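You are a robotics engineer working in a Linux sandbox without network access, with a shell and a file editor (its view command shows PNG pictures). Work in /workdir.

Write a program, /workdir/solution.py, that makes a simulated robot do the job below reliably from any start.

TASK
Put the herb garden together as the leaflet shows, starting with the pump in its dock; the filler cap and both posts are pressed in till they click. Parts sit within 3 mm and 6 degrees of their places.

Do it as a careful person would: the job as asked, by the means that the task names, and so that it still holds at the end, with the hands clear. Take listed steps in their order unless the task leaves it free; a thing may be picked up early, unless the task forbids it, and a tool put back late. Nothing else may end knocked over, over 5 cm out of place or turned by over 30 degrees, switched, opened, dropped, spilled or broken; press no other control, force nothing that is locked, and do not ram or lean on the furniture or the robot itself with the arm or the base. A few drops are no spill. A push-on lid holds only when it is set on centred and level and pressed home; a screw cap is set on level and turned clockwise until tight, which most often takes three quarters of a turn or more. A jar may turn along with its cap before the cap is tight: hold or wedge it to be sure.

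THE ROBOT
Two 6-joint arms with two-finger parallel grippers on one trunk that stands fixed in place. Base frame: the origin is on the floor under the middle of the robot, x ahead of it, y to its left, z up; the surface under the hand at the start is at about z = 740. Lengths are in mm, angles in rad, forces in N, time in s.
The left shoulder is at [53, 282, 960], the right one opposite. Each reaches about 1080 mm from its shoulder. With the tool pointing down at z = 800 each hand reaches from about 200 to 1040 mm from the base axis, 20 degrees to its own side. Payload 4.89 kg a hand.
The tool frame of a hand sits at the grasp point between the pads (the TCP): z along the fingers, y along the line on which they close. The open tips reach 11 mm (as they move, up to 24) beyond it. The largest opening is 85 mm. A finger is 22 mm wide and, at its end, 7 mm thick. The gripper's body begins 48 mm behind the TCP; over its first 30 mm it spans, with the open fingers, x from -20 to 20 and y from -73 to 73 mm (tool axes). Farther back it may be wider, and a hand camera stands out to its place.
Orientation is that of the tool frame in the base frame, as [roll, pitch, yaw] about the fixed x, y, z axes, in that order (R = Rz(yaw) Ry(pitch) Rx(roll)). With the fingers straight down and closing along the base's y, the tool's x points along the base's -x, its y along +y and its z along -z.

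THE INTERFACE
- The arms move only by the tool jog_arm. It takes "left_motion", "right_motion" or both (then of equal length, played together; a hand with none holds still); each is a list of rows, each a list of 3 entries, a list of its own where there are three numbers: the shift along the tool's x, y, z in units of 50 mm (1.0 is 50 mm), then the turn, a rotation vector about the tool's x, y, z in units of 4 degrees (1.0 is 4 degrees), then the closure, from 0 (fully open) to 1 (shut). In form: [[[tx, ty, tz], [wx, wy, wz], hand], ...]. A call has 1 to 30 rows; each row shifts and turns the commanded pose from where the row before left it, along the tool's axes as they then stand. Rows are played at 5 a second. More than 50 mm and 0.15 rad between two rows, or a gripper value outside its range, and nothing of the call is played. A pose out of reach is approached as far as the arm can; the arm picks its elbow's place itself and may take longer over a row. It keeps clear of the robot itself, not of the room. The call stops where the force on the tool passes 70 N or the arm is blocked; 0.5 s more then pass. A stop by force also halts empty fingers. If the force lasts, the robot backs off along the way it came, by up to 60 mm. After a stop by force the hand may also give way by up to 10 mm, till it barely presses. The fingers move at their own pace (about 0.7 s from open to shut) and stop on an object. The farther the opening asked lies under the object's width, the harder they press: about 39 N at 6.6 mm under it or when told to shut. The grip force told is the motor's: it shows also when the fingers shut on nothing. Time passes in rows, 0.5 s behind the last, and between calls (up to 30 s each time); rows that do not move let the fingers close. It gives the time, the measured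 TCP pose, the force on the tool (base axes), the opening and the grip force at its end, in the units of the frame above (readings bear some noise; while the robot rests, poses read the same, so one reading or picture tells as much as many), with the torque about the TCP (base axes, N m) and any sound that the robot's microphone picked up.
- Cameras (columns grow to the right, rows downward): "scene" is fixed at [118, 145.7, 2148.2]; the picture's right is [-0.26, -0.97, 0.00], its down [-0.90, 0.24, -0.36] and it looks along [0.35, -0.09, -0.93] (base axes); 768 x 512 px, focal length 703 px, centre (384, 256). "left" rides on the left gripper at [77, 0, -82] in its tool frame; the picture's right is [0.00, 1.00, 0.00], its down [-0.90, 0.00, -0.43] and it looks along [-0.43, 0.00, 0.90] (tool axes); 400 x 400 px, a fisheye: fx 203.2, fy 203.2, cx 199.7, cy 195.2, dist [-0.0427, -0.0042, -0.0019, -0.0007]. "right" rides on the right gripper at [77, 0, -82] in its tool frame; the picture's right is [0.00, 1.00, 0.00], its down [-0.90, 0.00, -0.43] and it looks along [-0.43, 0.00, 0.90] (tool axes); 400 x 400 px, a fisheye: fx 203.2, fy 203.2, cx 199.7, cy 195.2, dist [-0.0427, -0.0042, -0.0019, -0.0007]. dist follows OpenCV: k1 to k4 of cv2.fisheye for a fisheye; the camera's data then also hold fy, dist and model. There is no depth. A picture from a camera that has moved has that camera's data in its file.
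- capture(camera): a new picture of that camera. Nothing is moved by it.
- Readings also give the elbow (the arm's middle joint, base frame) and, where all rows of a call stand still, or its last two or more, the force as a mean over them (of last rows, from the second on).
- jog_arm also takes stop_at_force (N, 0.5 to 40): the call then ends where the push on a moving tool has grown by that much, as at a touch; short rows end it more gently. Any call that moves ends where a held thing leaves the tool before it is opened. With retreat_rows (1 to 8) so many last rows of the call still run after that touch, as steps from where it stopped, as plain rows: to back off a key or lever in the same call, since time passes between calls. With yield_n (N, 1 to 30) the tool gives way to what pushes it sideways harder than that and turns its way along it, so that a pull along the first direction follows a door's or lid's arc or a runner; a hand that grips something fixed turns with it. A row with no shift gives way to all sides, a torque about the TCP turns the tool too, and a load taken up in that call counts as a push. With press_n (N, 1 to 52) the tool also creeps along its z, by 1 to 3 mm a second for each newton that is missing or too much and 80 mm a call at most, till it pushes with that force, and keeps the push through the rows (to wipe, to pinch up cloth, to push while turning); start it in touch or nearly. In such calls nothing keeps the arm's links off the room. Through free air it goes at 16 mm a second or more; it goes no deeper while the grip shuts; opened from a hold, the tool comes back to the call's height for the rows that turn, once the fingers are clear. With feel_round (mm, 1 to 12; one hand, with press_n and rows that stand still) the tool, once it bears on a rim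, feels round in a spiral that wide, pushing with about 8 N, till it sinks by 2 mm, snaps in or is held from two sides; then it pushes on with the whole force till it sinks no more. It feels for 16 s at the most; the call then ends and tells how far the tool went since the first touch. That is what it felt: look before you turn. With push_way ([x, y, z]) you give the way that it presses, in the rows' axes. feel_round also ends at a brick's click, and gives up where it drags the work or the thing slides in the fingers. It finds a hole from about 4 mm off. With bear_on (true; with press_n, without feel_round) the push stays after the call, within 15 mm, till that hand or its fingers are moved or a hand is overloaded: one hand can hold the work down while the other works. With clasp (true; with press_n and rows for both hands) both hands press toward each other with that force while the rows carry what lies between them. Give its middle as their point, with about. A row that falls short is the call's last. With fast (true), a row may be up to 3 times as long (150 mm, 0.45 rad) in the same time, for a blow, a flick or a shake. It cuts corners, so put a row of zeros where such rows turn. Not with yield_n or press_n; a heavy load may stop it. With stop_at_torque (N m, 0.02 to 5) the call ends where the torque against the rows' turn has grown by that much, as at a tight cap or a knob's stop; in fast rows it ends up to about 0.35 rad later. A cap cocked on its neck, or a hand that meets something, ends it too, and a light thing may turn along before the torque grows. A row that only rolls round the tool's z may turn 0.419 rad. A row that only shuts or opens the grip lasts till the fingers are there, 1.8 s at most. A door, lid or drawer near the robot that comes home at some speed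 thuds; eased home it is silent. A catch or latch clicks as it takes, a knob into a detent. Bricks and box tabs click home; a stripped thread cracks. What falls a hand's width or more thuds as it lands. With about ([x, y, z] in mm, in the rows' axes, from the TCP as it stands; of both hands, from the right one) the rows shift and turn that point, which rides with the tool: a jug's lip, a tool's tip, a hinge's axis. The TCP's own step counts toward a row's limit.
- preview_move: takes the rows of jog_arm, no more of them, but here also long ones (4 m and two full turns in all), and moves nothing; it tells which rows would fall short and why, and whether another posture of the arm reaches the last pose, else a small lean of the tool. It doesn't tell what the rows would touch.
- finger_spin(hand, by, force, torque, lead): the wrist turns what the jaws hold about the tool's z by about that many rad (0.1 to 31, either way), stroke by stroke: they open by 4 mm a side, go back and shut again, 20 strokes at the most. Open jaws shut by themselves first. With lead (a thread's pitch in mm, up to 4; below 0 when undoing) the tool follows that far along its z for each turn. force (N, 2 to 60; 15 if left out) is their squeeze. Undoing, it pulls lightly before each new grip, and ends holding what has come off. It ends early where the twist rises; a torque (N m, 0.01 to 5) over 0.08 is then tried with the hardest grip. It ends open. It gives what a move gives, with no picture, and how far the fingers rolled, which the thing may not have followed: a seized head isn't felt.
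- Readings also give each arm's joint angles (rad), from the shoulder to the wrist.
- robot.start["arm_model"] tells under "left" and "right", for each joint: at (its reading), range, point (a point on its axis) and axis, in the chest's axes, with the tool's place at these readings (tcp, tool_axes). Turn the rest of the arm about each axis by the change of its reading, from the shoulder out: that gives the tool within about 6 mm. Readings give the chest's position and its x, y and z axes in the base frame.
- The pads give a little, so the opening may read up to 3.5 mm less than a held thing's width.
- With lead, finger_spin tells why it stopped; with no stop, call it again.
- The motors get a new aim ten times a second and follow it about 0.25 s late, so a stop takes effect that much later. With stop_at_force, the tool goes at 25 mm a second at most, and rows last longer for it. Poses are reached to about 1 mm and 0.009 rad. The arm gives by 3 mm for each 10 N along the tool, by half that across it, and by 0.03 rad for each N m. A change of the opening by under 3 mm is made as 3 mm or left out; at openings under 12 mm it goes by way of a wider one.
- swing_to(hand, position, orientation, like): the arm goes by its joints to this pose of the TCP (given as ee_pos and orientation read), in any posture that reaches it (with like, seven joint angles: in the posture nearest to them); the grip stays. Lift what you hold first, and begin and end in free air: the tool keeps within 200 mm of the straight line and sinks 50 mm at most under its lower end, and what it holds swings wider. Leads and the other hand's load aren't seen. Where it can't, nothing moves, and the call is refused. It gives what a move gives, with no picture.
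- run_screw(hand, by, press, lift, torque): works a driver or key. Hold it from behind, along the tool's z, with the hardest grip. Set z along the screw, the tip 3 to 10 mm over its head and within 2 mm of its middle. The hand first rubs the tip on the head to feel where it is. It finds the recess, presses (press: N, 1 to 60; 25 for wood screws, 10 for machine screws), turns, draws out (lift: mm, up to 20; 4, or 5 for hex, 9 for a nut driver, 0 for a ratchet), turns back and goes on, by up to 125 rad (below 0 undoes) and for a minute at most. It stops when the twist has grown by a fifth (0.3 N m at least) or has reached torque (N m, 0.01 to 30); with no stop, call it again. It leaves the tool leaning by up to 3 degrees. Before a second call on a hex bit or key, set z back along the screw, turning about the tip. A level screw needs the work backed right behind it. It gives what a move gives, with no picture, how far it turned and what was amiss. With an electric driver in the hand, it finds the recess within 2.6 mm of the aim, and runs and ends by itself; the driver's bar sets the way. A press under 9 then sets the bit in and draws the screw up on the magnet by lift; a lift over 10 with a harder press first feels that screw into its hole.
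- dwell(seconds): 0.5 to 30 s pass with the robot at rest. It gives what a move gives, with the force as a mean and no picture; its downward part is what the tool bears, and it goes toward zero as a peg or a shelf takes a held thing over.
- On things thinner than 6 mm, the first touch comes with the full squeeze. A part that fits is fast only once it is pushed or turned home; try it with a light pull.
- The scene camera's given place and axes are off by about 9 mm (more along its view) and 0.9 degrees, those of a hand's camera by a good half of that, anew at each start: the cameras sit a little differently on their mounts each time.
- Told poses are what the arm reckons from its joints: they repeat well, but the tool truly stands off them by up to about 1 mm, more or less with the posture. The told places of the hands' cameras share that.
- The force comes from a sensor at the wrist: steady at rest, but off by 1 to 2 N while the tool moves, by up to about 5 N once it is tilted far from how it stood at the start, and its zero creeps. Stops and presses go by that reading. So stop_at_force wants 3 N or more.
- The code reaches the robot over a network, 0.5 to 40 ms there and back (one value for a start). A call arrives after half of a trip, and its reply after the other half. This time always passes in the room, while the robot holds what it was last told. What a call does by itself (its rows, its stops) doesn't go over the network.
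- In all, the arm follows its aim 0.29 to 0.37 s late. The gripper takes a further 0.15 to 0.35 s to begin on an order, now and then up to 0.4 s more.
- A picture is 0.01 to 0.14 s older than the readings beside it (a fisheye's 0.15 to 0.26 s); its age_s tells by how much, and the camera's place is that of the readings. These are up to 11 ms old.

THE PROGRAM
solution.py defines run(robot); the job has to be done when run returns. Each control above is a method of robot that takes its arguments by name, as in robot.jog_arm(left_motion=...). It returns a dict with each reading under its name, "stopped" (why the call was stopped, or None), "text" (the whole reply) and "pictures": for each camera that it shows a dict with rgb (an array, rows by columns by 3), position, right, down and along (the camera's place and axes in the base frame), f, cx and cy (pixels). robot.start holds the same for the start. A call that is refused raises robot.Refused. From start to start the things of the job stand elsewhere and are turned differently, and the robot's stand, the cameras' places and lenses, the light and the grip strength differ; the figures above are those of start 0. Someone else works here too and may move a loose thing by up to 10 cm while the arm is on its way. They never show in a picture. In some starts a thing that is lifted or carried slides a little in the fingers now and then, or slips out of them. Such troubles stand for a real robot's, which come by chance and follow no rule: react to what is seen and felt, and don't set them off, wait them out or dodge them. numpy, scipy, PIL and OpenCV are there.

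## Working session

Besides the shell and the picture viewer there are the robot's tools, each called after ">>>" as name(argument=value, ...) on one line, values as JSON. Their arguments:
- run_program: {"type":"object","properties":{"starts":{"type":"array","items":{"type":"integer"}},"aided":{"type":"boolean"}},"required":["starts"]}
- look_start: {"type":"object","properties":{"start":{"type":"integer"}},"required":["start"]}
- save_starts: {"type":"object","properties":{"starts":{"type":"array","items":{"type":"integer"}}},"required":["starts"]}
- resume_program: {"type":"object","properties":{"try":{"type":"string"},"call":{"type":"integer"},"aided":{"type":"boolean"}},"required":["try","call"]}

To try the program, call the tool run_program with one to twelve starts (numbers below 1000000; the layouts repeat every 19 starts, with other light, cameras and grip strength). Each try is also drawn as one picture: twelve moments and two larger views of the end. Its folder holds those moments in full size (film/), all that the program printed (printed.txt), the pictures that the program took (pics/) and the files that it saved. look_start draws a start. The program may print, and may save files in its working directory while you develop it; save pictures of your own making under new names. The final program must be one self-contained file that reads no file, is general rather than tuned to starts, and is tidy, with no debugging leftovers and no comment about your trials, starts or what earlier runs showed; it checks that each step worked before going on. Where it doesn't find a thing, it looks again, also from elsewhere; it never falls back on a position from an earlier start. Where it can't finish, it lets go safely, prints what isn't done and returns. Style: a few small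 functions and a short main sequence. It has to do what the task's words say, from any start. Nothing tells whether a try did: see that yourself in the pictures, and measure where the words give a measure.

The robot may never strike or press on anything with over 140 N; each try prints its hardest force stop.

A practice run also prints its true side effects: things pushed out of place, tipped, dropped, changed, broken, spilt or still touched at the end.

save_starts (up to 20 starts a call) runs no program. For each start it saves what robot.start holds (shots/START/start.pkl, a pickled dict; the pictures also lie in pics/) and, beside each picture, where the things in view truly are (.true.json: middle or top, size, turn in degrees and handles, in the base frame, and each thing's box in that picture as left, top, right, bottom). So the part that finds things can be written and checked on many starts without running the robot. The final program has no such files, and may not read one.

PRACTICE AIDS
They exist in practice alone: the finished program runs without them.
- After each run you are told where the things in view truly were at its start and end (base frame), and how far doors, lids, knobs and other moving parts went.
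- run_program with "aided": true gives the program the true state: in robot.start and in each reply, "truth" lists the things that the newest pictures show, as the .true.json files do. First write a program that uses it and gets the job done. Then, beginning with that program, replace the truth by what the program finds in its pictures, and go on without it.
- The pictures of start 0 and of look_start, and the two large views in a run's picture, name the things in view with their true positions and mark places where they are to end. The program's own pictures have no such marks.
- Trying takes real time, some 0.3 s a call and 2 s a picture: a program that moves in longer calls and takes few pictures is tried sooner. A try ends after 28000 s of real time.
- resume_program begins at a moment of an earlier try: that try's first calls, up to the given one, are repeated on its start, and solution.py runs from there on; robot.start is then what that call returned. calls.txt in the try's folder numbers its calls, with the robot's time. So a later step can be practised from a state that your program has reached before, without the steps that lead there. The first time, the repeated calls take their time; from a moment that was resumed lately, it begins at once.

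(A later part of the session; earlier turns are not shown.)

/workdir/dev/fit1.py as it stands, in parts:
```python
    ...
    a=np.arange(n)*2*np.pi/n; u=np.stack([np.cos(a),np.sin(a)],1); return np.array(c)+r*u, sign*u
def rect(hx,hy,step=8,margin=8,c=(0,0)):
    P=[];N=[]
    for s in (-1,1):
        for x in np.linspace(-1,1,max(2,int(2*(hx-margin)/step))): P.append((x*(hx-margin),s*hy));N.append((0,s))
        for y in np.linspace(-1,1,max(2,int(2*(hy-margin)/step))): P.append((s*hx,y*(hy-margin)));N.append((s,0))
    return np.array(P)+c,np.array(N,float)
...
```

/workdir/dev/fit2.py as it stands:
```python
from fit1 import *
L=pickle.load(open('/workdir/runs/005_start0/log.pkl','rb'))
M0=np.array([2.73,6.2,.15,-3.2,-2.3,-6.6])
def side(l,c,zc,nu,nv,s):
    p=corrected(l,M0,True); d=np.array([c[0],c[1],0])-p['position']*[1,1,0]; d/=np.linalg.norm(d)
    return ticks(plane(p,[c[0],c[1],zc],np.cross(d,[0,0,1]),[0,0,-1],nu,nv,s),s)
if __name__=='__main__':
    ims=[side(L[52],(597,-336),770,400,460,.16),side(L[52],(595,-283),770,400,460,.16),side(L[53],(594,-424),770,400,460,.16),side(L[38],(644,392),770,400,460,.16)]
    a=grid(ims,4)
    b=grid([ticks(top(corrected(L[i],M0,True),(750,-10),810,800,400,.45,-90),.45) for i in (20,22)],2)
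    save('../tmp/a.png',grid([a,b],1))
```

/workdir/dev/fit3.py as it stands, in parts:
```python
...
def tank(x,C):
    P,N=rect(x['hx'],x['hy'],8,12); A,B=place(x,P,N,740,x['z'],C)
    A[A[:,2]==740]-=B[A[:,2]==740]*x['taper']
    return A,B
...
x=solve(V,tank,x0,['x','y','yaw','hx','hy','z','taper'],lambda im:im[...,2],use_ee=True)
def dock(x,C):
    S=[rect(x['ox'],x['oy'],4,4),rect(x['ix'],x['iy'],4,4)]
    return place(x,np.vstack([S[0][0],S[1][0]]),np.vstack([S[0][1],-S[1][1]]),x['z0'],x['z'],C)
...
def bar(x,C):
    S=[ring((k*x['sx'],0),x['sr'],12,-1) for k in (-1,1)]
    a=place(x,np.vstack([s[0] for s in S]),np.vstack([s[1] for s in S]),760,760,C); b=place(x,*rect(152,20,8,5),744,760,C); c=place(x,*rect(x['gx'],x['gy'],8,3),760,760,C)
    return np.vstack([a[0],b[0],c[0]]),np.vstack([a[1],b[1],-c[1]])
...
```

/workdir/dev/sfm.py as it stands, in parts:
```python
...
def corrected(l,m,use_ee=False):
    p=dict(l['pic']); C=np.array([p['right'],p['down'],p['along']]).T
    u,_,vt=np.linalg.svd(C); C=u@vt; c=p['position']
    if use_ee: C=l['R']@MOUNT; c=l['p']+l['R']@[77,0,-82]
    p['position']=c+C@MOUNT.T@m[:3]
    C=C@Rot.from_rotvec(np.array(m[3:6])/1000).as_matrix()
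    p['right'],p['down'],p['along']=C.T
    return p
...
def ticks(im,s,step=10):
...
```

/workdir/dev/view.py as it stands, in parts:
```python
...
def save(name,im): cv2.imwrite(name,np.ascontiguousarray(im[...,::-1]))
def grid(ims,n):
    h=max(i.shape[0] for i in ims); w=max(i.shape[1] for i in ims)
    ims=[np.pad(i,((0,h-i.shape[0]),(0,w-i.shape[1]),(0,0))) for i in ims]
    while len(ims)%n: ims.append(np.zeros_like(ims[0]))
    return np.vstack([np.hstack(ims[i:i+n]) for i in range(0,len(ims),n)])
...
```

View /workdir/start0/pics/000_scene.png

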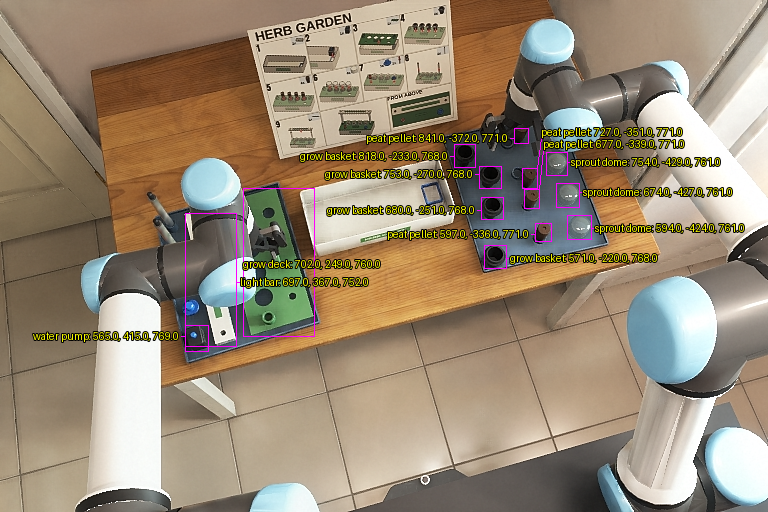

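```bash
cd /workdir/dev && python - <<'E'
import re
s=open('fit1.py').read()
s=s.replace("def rect(hx,hy,step=8,margin=8,c=(0,0)):","def rect(hx,hy,step=8,margin=8,c=(0,0),nom=None):\n    nx,ny=nom or (hx,hy)")
s=s.replace("int(2*(hx-margin)/step)","int(2*(nx-margin)/step)").replace("int(2*(hy-margin)/step)","int(2*(ny-margin)/step)")
open('fit1.py','w').write(s)
s=open('fit3.py').read()
s=s.replace("rect(x['hx'],x['hy'],8,12)","rect(x['hx'],x['hy'],8,12,nom=(153,64))").replace("rect(x['ox'],x['oy'],4,4),rect(x['ix'],x['iy'],4,4)","rect(x['ox'],x['oy'],4,4,nom=(24,19)),rect(x['ix'],x['iy'],4,4,nom=(21,16))").replace("rect(x['gx'],x['gy'],8,3)","rect(x['gx'],x['gy'],8,3,nom=(100,7))")
open('fit3.py','w').write(s)
E
python fit3.py; cat e4.py; cat ../shots/0/pics/*scene.true.json | head -60; ls ../shots/0 ../shots/0/pics
```

```text
{'x': ((745.27), 0.08), 'y': ((-12.72), 0.08), 'yaw': ((-89.9), 0.03), 'hx': ((154.65), 0.16), 'hy': ((65.9), 0.1), 'z': ((807.42), 0.2), 'taper': ((0.69), 0.11)}
per view [(73, 0.23), (37, 0.19), (50, 0.73), (31, 1.56), (37, 0.21), (53, 0.09), (53, 0.29), (17, 1.51), (42, 1.06)]
{'x': ((759.17), 0.14), 'y': ((-145.07), 0.16), 'yaw': ((-0.27), 0.28), 'ox': ((24.25), 0.14), 'oy': ((22.12), 0.17), 'ix': ((20.26), 0.17), 'iy': ((15.56), 0.17), 'z0': ((744.78), 0.41), 'z': ((750.9), 0.37)}
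per view [(59, 0.39), (59, 0.36), (51, 0.7), (18, 1.34), (56, 0.19), (55, 0.54), (54, 1.26), (51, 0.12)]
{'sx': ((134.01), 0.09), 'sy': ((21.66), 0.05), 'sr': ((8.35), 0.04), 'z': ((773.43), 0.17)}
per view [(16, 0.22), (16, 0.16), (16, 0.24), (29, 0.43), (32, 0.14), (32, 0.27), (32, 0.28), (32, 0.26), (32, 0.19), (32, 0.19), (16, 0.23), (16, 0.77)]
{'x': ((696.56), 0.05), 'y': ((367.9), 0.02), 'yaw': ((2.52), 0.01), 'sx': ((133.55), 0.06), 'sr': ((5.37), 0.05), 'gx': ((99.61), 0.09), 'gy': ((6.76), 0.03)}
per view [(122, 0.16), (123, 0.14), (101, 0.16), (133, 0.24), (117, 0.31), (129, 0.2), (141, 0.2), (147, 0.11), (149, 0.12), (154, 0.24), (113, 0.12), (40, 0.17), (55, 0.28), (48, 0.88), (83, 0.2), (80, 0.37), (154, 0.3), (138, 0.48)]
def run(robot):
    Rr=Arm(robot,'right')
    Z=lambda A,n:[[[0,0,0],[0,0,0],A.grip]]*n
    def go(A,p,R=down(0),step=40,**k):
        return A.jog(A.rows(np.array(p,float),R,step)+([] if k else Z(A,1)),**k)
    A=Rr; rng=np.random.default_rng(0)
    go(A,[650,-300,950]); 
    if abs(robot.start['right_ee_pos'][0]-715.7)<1:
        cmd=np.array([650,-300,950.])
        for i,s in enumerate([30]*8+[3]*8+[1]*8+[.4]*8):
            d=rng.normal(size=3)*s; d*=min(1,45/np.linalg.norm(d)); cmd+=d
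            A.jog([[list(down(0).T@d/50),[0,0,0],0]]+Z(A,2)); e=A.p-cmd
            r=robot.dwell(seconds=.5); A.take(r)
            print('track',s,np.round(d,1),np.round(e,1),np.round(A.p-cmd,1))
    def things(r): return [t for t in r['truth'] if t['name'] in ('grow basket','peat pellet','sprout dome')]
    def near(r,name,c): return min((t for t in things(r) if t['name']==name),key=lambda t:np.linalg.norm(np.array(t['centre'])-c))
    T0=things(robot.start); last={tuple(t['centre']) for t in robot.start['truth']}
    def watch(r,tag):
        nonlocal last
        now={tuple(t['centre']):t for t in r['truth']}
        for c,t in now.items():
            if min(np.linalg.norm(np.array(c)-o) for o in last)>4 and t['name']!='filler cap': print('MOVED',tag,t['name'],c,t['tilt'],'hand',A.p,'t',r['t'],'gone',[o for o in last if o not in now])
        last=set(now)
    for name,w,z in (('grow basket',52,803),('peat pellet',40,806),('sprout dome',58,776)):
        for t in T0:
            if t['name']!=name or np.hypot(t['centre'][0]-60,t['centre'][1]+420)>880: continue
            A.grip=1-w/85; c=np.array(t['centre'],float)
            for k in range(2):
                for h in (120,80,50,25):
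                    watch(go(A,[c[0],c[1],z+h]),f'h{h}')
                    c2=np.array(near(A.r,name,c)['centre'],float)
                    if np.linalg.norm(c2-c)>4: c=c2; go(A,[A.p[0],A.p[1],z+80]); break
                else: break
            watch(go(A,[c[0],c[1],z],stop_at_force=4),'down')
            A.grip=1; A.jog(Z(A,1)); p=A.p.copy(); o=np.array(near(A.r,name,c)['centre'])-p; out=[name,A.width]; lost=False
            for q in (p+[0,0,15],p+[0,0,100],[650,-150,900],p+[0,0,100],p+[0,0,20]):
                r=go(A,q); tt=near(r,name,A.p+o); out+=[np.round(np.array(tt['centre'])-A.p-o).astype(int).tolist(),tt['tilt']]
                if r['stopped'] or A.width<out[1]-3: print('LOST',r['t'],A.p,A.width,r['text'][-300:]); r=robot.dwell(seconds=2); print(near(r,name,A.p+o)); lost=True; break
            print(*out)
            if not lost: go(A,p,stop_at_force=4)
            A.grip=1-w/85; A.jog(Z(A,1)); r=go(A,[A.p[0],A.p[1],z+100]); last={tuple(t['centre']) for t in r['truth']}
{"time_s": 0.0, "things": [{"name": "water pump", "centre": [565.0, 415.0, 769.0], "size": [40.0, 30.0, 50.0], "yaw": 3.0, "tilt": 0, "foot_top_z": [744.0, 794.0], "box": [185, 325, 208, 351]}, {"name": "grow deck", "centre": [702.0, 249.0, 760.0], "size": [310.0, 132.0, 32.0], "yaw": 3.0, "tilt": 0, "foot_top_z": [744.0, 776.0], "box": [243, 188, 314, 336]}, {"name": "grow basket", "centre": [571.0, -220.0, 768.0], "size": [42.0, 42.0, 48.0], "yaw": 114.0, "tilt": 0, "foot_top_z": [744.0, 791.0], "box": [484, 245, 506, 268]}, {"name": "peat pellet", "centre": [597.0, -336.0, 771.0], "size": [27.0, 27.0, 54.0], "yaw": -92.0, "tilt": 0, "foot_top_z": [744.0, 798.0], "box": [535, 223, 551, 241]}, {"name": "sprout dome", "centre": [594.0, -424.0, 761.0], "size": [46.0, 46.0, 35.0], "yaw": -92.0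, "tilt": 0, "foot_top_z": [744.0, 779.0], "box": [567, 215, 591, 239]}, {"name": "grow basket", "centre": [680.0, -251.0, 768.0], "size": [42.0, 42.0, 48.0], "yaw": -92.0, "tilt": 0, "foot_top_z": [744.0, 791.0], "box": [481, 197, 503, 219]}, {"name": "peat pellet", "centre": [677.0, -339.0, 771.0], "size": [27.0, 27.0, 54.0], "yaw": -92.0, "tilt": 0, "foot_top_z": [744.0, 798.0], "box": [524, 189, 539, 208]}, {"name": "sprout dome", "centre": [674.0, -427.0, 761.0], "size": [46.0, 46.0, 35.0], "yaw": -92.0, "tilt": 0, "foot_top_z": [744.0, 779.0], "box": [556, 183, 579, 207]}, {"name": "grow basket", "centre": [753.0, -270.0, 768.0], "size": [42.0, 42.0, 48.0], "yaw": 92.0, "tilt": 0, "foot_top_z": [744.0, 791.0], "box": [479, 166, 501, 188]}, {"name": "peat pellet", "centre": [727.0, -351.0, 771.0], "size": [27.0, 27.0, 54.0], "yaw": 152.0, "tilt": 0, "foot_top_z": [744.0, 798.0], "box": [522, 168, 537, 188]}, {"name": "sprout dome", "centre": [754.0, -429.0, 761.0], "size": [46.0, 46.0, 35.0], "yaw": -92.0, "tilt": 0, "foot_top_z": [744.0, 779.0], "box": [546, 152, 567, 175]}, {"name": "grow basket", "centre": [818.0, -233.0, 768.0], "size": [42.0, 42.0, 48.0], "yaw": -51.0, "tilt": 0, "foot_top_z": [744.0, 791.0], "box": [454, 144, 475, 167]}, {"name": "peat pellet", "centre": [841.0, -372.0, 771.0], "size": [27.0, 27.0, 54.0], "yaw": -104.0, "tilt": 0, "foot_top_z": [744.0, 798.0], "box": [514, 128, 528, 143]}, {"name": "sprout dome", "centre": [837.0, -448.0, 761.0], "size": [46.0, 46.0, 35.0], "yaw": -111.0, "tilt": 0, "foot_top_z": [744.0, 779.0]}, {"name": "float stick", "centre": [704.0, 421.0, 784.0], "size": [22.0, 22.0, 81.0], "yaw": -87.0, "tilt": 0, "foot_top_z": [744.0, 825.0]}, {"name": "light bar", "centre": [697.0, 367.0, 752.0], "size": [304.0, 40.0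, 16.0], "yaw": 3.0, "tilt": 0, "foot_top_z": [744.0, 760.0], "box": [185, 213, 236, 346]}]}../shots/0:
pics
start.pkl

../shots/0/pics:
000_left.json
000_left.png
000_left.true.json
000_right.json
000_right.png
000_right.true.json
000_scene.json
000_scene.png
000_scene.true.json
```

```bash
cd /workdir/dev && mkdir -p ../tmp && python - <<'E'
from fit2 import *
ims=[ticks(top(corrected(L[i],M0,True),(745.3,-12.7),z,760,380,.45,-89.9),.45) for i,z in ((20,808),(22,808),(23,751),(24,751))]
b=[up(L[i]['pic']['rgb'][::-1,::-1],1) for i in (19,20,22,23)]
save('../tmp/a.png',grid([grid(ims,2),grid(b,4)],1))
for i in range(19,25): print(i,L[i]['name'],L[i]['p'])
E
```

```text
19 x [700.2 200.6 949.9]
20 tank [742.4 100.1 850.4]
21 tank [ 7.440e+02 -3.000e-01  8.516e+02]
22 tank [742.2 -99.5 850.6]
23 tank [ 713.6 -120.1  831. ]
24 x [7.996e+02 6.000e-01 9.502e+02]
```

View /workdir/tmp/a.png

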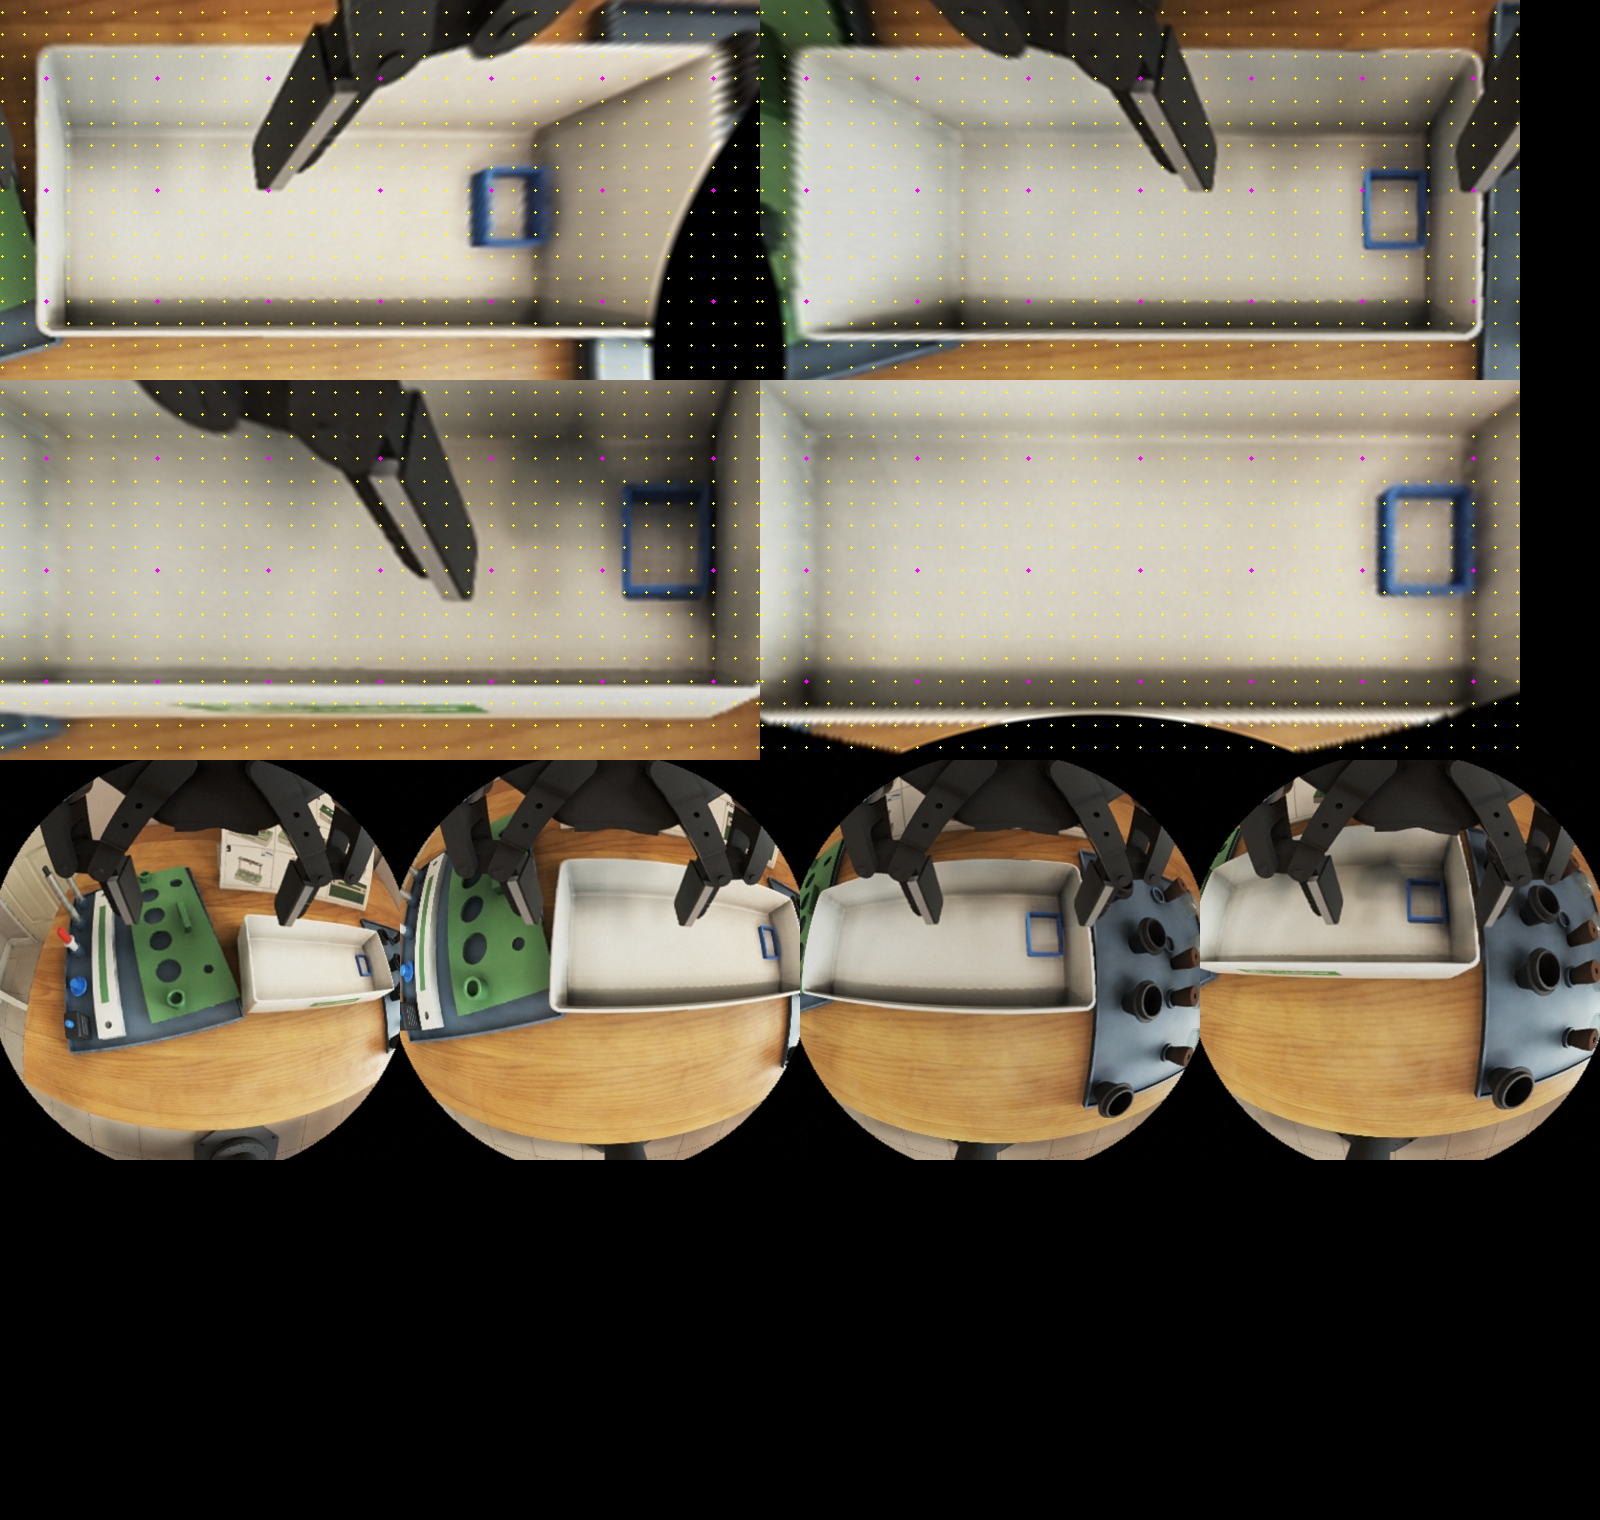

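```bash
cd /workdir
python - <<'E'
import pickle,json,numpy as np
np.set_printoptions(precision=2,suppress=True,linewidth=200)
s=pickle.load(open('shots/0/start.pkl','rb'))
print([k for k in s])
for side in ('left','right'):
    m=s['arm_model'][side]
    print(side,json.dumps(m,default=lambda a:np.round(a,3).tolist()))
T=pickle.load(open('dev/tanks.pkl','rb'))
for i in range(19):
    s=pickle.load(open(f'shots/{i}/start.pkl','rb'))
    th={}
    for c in ('scene','left','right'):
        for t in json.load(open(f'shots/{i}/pics/000_{c}.true.json'))['things']: th[(t['name'],tuple(t['centre']))]=t
    off=[(t['name'][:6],t['foot_top_z'][0]) for t in th.values() if t['foot_top_z'][0]!=744]
    d=[t for t in th.values() if t['name']=='grow deck'][0]; p=[t for t in th.values() if t['name']=='water pump']
    print(i,np.round(T[i]),np.round(s['left_ee_pos']),np.round(s['right_ee_pos']),s['chest position'][2],d['centre'][:2],d['yaw'],[(q['centre'][:2],q['yaw']) for q in p],off)
E
cat dev/col.py | head -40
```

```text
['stopped', 'text', 't', 'left_ee_pos', 'left_orientation', 'left_force', 'left_wrist_torque', 'left_grip_width', 'left_grasp_force', 'left_joint angles', 'left_elbow', 'right_ee_pos', 'right_orientation', 'right_force', 'right_wrist_torque', 'right_grip_width', 'right_grasp_force', 'right_joint angles', 'right_elbow', 'chest position', 'chest axes', 'pictures', 'arm_model']
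left {"at": [0.05166, 0.18343, 0.0, 1.70676, 1.89019, 1.57167, 0.05253], "range": [[-2.96706, 2.96706], [-1.65806, 1.95477], [0.0, 0.0], [0.03491, 2.86234], [-1.15192, 4.76475], [-2.96706, 2.96706], [-3.05433, 3.05433]], "point": [[60.0, 420.0, 0.0], [52.9, 282.2, 0.0], [52.9, 282.2, 0.0], [137.0, 409.0, 417.9], [508.7, 389.7, 294.8], [502.2, 262.9, 294.8], [602.0, 257.8, 194.8]], "axis": [[0.0, 0.0, -1.0], [0.0517, 0.9987, 0.0], [0.0, 0.0, 0.0], [0.0517, 0.9987, 0.0], [-0.0517, -0.9987, 0.0], [0.9987, -0.0517, 0.0001], [-0.0002, -0.0008, 1.0]], "slides": [false, false, false, false, false, false, false], "tcp": [602.1, 257.9, 52.8], "tool_axes": [[-1.0, -0.0007, -0.0002], [-0.0007, 1.0, 0.0008], [0.0002, 0.0008, -1.0]]}
right {"at": [0.01257, 0.43912, 0.0, 1.41215, 1.85145, 1.57115, 0.01257], "range": [[-2.96706, 2.96706], [-1.65806, 1.95477], [0.0, 0.0], [0.03491, 2.86234], [-1.15192, 4.76475], [-2.96706, 2.96706], [-3.05433, 3.05433]], "point": [[60.0, -420.0, 0.0], [58.3, -282.0, 0.0], [58.3, -282.0, 0.0], [240.6, -410.7, 384.7], [617.2, -406.0, 276.2], [615.6, -279.0, 276.2], [715.6, -277.8, 176.2]], "axis": [[0.0, 0.0, 1.0], [-0.0126, 0.9999, 0.0], [0.0, 0.0, 0.0], [-0.0126, 0.9999, 0.0], [0.0126, -0.9999, 0.0], [-0.9999, -0.0126, -0.0001], [0.0001, -0.0003, -1.0]], "slides": [false, false, false, false, false, false, false], "tcp": [715.7, -277.8, 34.1], "tool_axes": [[-1.0, 0.0, -0.0001], [0.0, 1.0, -0.0003], [0.0001, -0.0003, -1.0]]}
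0 [738  -7 -90] [ 602.  258. 1013.] [ 716. -278.  994.] 959.9 [702.0, 249.0] 3.0 [([565.0, 415.0], 3.0)] []
1 [857 -17 -90] [ 583.  210. 1001.] [ 580. -321. 1084.] 960.1 [809.0, 271.0] -2.0 [([684.0, 447.0], -2.0)] []
2 [907 -50 -88] [403. 587. 999.] [ 574. -364. 1005.] 960.0 [851.0, 198.0] 1.0 [([717.0, 366.0], 1.0)] []
3 [747  96 -90] [ 543.  300. 1078.] [ 598. -154. 1101.] 959.9 [683.0, 352.0] -1.0 [([555.0, 526.0], -1.0)] []
4 [ 789 -111  -90] [ 541.  148. 1096.] [ 569. -380. 1002.] 959.9 [745.0, 177.0] 4.0 [([605.0, 340.0], 4.0)] []
5 [915 -91 -92] [ 412.  581. 1128.] [ 572. -246. 1069.] 960.1 [855.0, 213.0] 5.0 [([710.0, 372.0], 5.0)] []
6 [916 -23 -90] [ 645.  254. 1072.] [ 565. -256. 1069.] 960.2 [868.0, 253.0] 5.0 [([724.0, 414.0], 5.0)] []
7 [826 -92 -90] [ 554.   87. 1044.] [ 533. -409. 1096.] 960.0 [766.0, 160.0] 9.0 [([612.0, 311.0], 9.0)] []
8 [854  -8 -90] [ 616.  209. 1065.] [ 619. -347. 1008.] 960.1 [810.0, 252.0] 0.0 [([680.0, 424.0], 0.0)] [('peat p', 740.0)]
9 [786 -60 -90] [ 621.  194. 1090.] [ 605. -311. 1000.] 959.9 [750.0, 208.0] 3.0 [([612.0, 373.0], 3.0)] []
10 [847 -22 -90] [ 536.  165. 1050.] [ 638. -360. 1022.] 959.9 [815.0, 258.0] 4.0 [([672.0, 419.0], 4.0)] []
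11 [747  24 -90] [ 617.  255. 1101.] [ 645. -269. 1026.] 959.9 [695.0, 328.0] -3.0 [([575.0, 507.0], -3.0)] []
12 [836 -97 -92] [ 545.  131. 1020.] [ 500. -375. 1003.] 960.2 [792.0, 163.0] -6.0 [([680.0, 348.0], -6.0)] []
13 [773 -53 -92] [ 692.  228. 1005.] [ 707. -317.  996.] 960.0 [697.0, 223.0] -2.0 [([572.0, 399.0], -2.0)] []
14 [ 750 -121  -90] [ 642.  160. 1045.] [ 674. -377. 1057.] 960.2 [718.0, 163.0] 2.0 [([582.0, 330.0], 2.0)] []
15 [818 -22 -90] [ 596.  190. 1091.] [ 521. -206. 1099.] 960.2 [750.0, 270.0] 1.0 [([618.0, 440.0], 1.0)] [('peat p', 740.0)]
16 [752  92 -90] [ 657.  368. 1083.] [ 603. -170. 1021.] 960.1 [712.0, 356.0] 1.0 [([579.0, 525.0], 1.0)] []
17 [798 -13 -90] [ 642.  284. 1011.] [ 692. -410. 1058.] 960.2 [762.0, 255.0] 2.0 [([627.0, 423.0], 2.0)] []
18 [813  33 -90] [ 713.  331. 1022.] [ 540. -148. 1037.] 960.1 [749.0, 337.0] -1.0 [([620.0, 511.0], -1.0)] [('peat p', 740.0)]
from fit1 import *
tk=pickle.load(open('tanks.pkl','rb'))
rows=[]
for s in range(19):
    d=pickle.load(open(f'../shots/{s}/start.pkl','rb'))
    T=json.load(open(f'../shots/{s}/pics/000_scene.true.json'))['things']
    b=np.mean([t['centre'] for t in T if t['name']=='peat pellet'],0); dk=[t for t in T if t['name']=='light bar'][0]['centre']
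    rows.append(top(d['pictures']['right'],b[:2],760,190,190,2,-90)); rows.append(top(d['pictures']['left'],(dk[0],dk[1]-60),760,190,190,2,-90))
save('../tmp/a.png',grid(rows,8))
```

```bash
cd /workdir && df -h . | tail -1 && mkdir -p src && cat > src/a_frames.py <<'E'
"""Puts the herb garden together with the two hands and their cameras. Lengths in mm, angles in degrees."""
import cv2
import numpy as np
from numpy.linalg import inv, norm
from scipy.optimize import least_squares
from scipy.spatial.transform import Rotation


class Trouble(Exception):
    """A step did not work out."""


# ---------------------------------------------------------------- poses

def frame(x=0, y=0, z=0, yaw=0, pitch=0, roll=0):
    """A 4 x 4 pose, or a stack of them where the arguments are arrays."""
    values = np.stack(np.broadcast_arrays(x, y, z, yaw, pitch, roll), -1).astype(float)
    flat = values.reshape(-1, 6)
    poses = np.tile(np.eye(4), (len(flat), 1, 1))
    poses[:, :3, :3] = Rotation.from_euler('ZYX', flat[:, 3:], degrees=True).as_matrix()
    poses[:, :3, 3] = flat[:, :3]
    return poses.reshape(values.shape[:-1] + (4, 4))


def numbers(pose):
    """The arguments of frame that give this pose."""
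    (xx, _, _), (xy, _, _), (xz, yz, zz) = pose[:3, :3]
    return np.r_[pose[:3, 3], np.degrees([np.arctan2(xy, xx), np.arctan2(-xz, np.hypot(xx, xy)), np.arctan2(yz, zz)])]


def carry(pose, points):
    """Points given in a pose's own frame, in the frame around it."""
    return points @ np.swapaxes(pose[..., :3, :3], -1, -2) + pose[..., None, :3, 3]


def unit(vectors):
    return vectors / (norm(vectors, axis=-1, keepdims=True) + 1e-9)


def gap(a, b):
    return norm(a[:3, 3] - b[:3, 3])


UP = np.array([0., 0., 1.])
DOWN = frame(pitch=180)  # a tool with its fingers straight down and its camera toward the robot

E
cat > src/c_hand.py <<'E'
# ---------------------------------------------------------------- the hands

def tip(opening):
    """How far the finger tips reach beyond the TCP."""
    return np.sqrt(57.15 ** 2 - (opening / 2 - 5.4) ** 2) - 32.85


class Hand:
    """One arm with its gripper and camera."""

    def __init__(self, robot, side):
        self.robot, self.side, self.out = robot, side, 1 if side == 'left' else -1
        self.read(robot.start)
        self.aim, self.opening = self.pose, 85
        picture = robot.start['pictures'][side]
        camera = frame(*picture['position'])
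        camera[:3, :3] = Rotation.from_matrix(np.c_[picture['right'], picture['down'], picture['along']]).as_matrix()
        self.mount = inv(self.pose) @ camera

    def read(self, reply):
        roll, pitch, yaw = np.degrees(reply[self.side + '_orientation'])
        self.pose = frame(*reply[self.side + '_ee_pos'], yaw, pitch, roll)
        self.width, self.force = reply[self.side + '_grip_width'], np.array(reply[self.side + '_force'])
        self.reply = reply

    def play(self, poses, **options):
        """Runs through the poses, one a row, and tells whether the call was stopped."""
        rows = []
        for pose in poses:
            step, self.aim = inv(self.aim) @ pose, pose
            turn = Rotation.from_matrix(step[:3, :3]).as_rotvec(degrees=True)
            rows.append([list(step[:3, 3] / 50), list(turn / 4), 1 - self.opening / 85])
        self.read(self.robot.jog_arm(**{self.side + '_motion': rows}, **options))
        lag = numbers(inv(self.aim) @ self.pose)
        off_course = self.reply['stopped'] or norm(lag) > 3
        self.aim = self.aim @ frame(*lag * (1 if off_course else 0.3))
        return self.reply['stopped']

    def angles(self, pose):
        """A tool pose as numbers, with the yaw counted within the wrist's travel."""
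        values = numbers(pose @ DOWN)
        bearing = np.degrees(np.arctan2(values[1] - self.out * 286, values[0] - 60))
        values[3] = (values[3] - bearing + 180) % 360 - 180 + bearing
        return values

    def line(self, start, end, step=40):
        a, b = self.angles(start), self.angles(end)
        count = int(max(norm(b[:3] - a[:3]) / step, np.abs(b[3:] - a[3:]).sum() / 7.5)) + 1
        return list(frame(*np.linspace(a, b, count + 1)[1:].T) @ DOWN)

    def move(self, *stops):
        """Goes through the stops and comes to rest at the last."""
        poses = sum((self.line(a, b) for a, b in zip((self.aim,) + stops, stops)), []) + [stops[-1]] * 2
        for first in range(0, len(poses), 30):
            if self.play(poses[first:first + 30]):
                raise Trouble(f'the {self.side} arm was stopped: {self.reply["stopped"]}')

    def grip(self, opening):
        self.opening = opening
        self.play([self.aim])

E
cat > dev/collect.py <<'E'
import pickle
def run(robot):
    L,R=Hand(robot,'left'),Hand(robot,'right'); log=[]
    def snap(h,name):
        r=robot.capture(camera=h.side)
        log.append(dict(name=name,side=h.side,pic=r['pictures'][h.side],pose=h.pose,width=h.width,truth=r.get('truth'),mount=h.mount))
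    def at(h,x,y,z,yaw=0,pitch=0,name=''):
        b=np.array([60,420*h.out]); d=np.array([x,y])-b; r=norm(d)
        if r>860: x,y=b+d*860/r
        try: h.move(frame(x,y,z,yaw,pitch)@DOWN)
        except Trouble as e: print(name,e)
        if name: snap(h,name)
    at(R,400,-280,1050); at(L,650,200,1050,name='over'); at(L,800,200,1050,name='over')
    T={}
    for t in robot.start['truth']+log[0]['truth']+log[1]['truth']: T[(t['name'],tuple(t['centre']))]=t
    get=lambda n:[np.array(t['centre']) for t in T.values() if t['name']==n]
    d=get('grow deck')[0]
    for yaw in (-120,-60,0,60,110): at(L,d[0],d[1],865,yaw,name='deck')
    for yaw in (90,0,-90): at(L,d[0],d[1],950,yaw,name='deck2')
    for dx in (-100,20,120): at(L,d[0]+dx,d[1]+150,960,0,name='row')
    for n,z,yaw in (('float stick',880,0),('water pump',850,90),('water pump',850,0)):
        for c in get(n): at(L,L.pose[0,3],L.pose[1,3],960,yaw); at(L,c[0],c[1],960,yaw); at(L,c[0]-(40 if z==880 else 0),c[1],z,yaw,name='hover'); at(L,c[0],c[1],960,yaw)
    tx,ty=d[0]+50,d[1]-270
    at(L,d[0],d[1],960); at(L,tx-30,ty+60,920,-30,name='tankL'); at(L,tx-60,ty,880,-90,name='tankL'); at(L,400,300,1050)
    for yaw in (-90,10,110): at(R,tx-20,ty-40,880,yaw,name='tank')
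    at(R,tx-20,ty-40,960,0,name='tank')
    for dx in (-140,-20,100): at(R,tx+dx,ty-300,950,0,name='tray')
    for t in log[-1]['truth']+log[-2]['truth']+log[-3]['truth']: T[(t['name'],tuple(t['centre']))]=t
    for n,yaw in (('grow basket',0),('peat pellet',70),('sprout dome',-60)):
        for c in sorted(get(n),key=lambda c:-c[1])[:2]: at(R,c[0],max(c[1],ty-330),880,yaw,name='hover')
    if robot.start['left_ee_pos'][0]<420:
        for rows in ([[[0,0,0],[0,0,0],0]],[[[-20,0,0],[0,0,0],0]],[[[0,0,0],[0,0,50],0]]):
            r=robot.preview_move(right_motion=rows); print({k:v for k,v in r.items() if k not in('truth','pictures')})
    pickle.dump(log,open('log.pkl','wb'))
E
cat src/a_frames.py src/c_hand.py dev/collect.py > solution.py
```

```text
/dev/vda        252G  1.6G   80G   2% /
```

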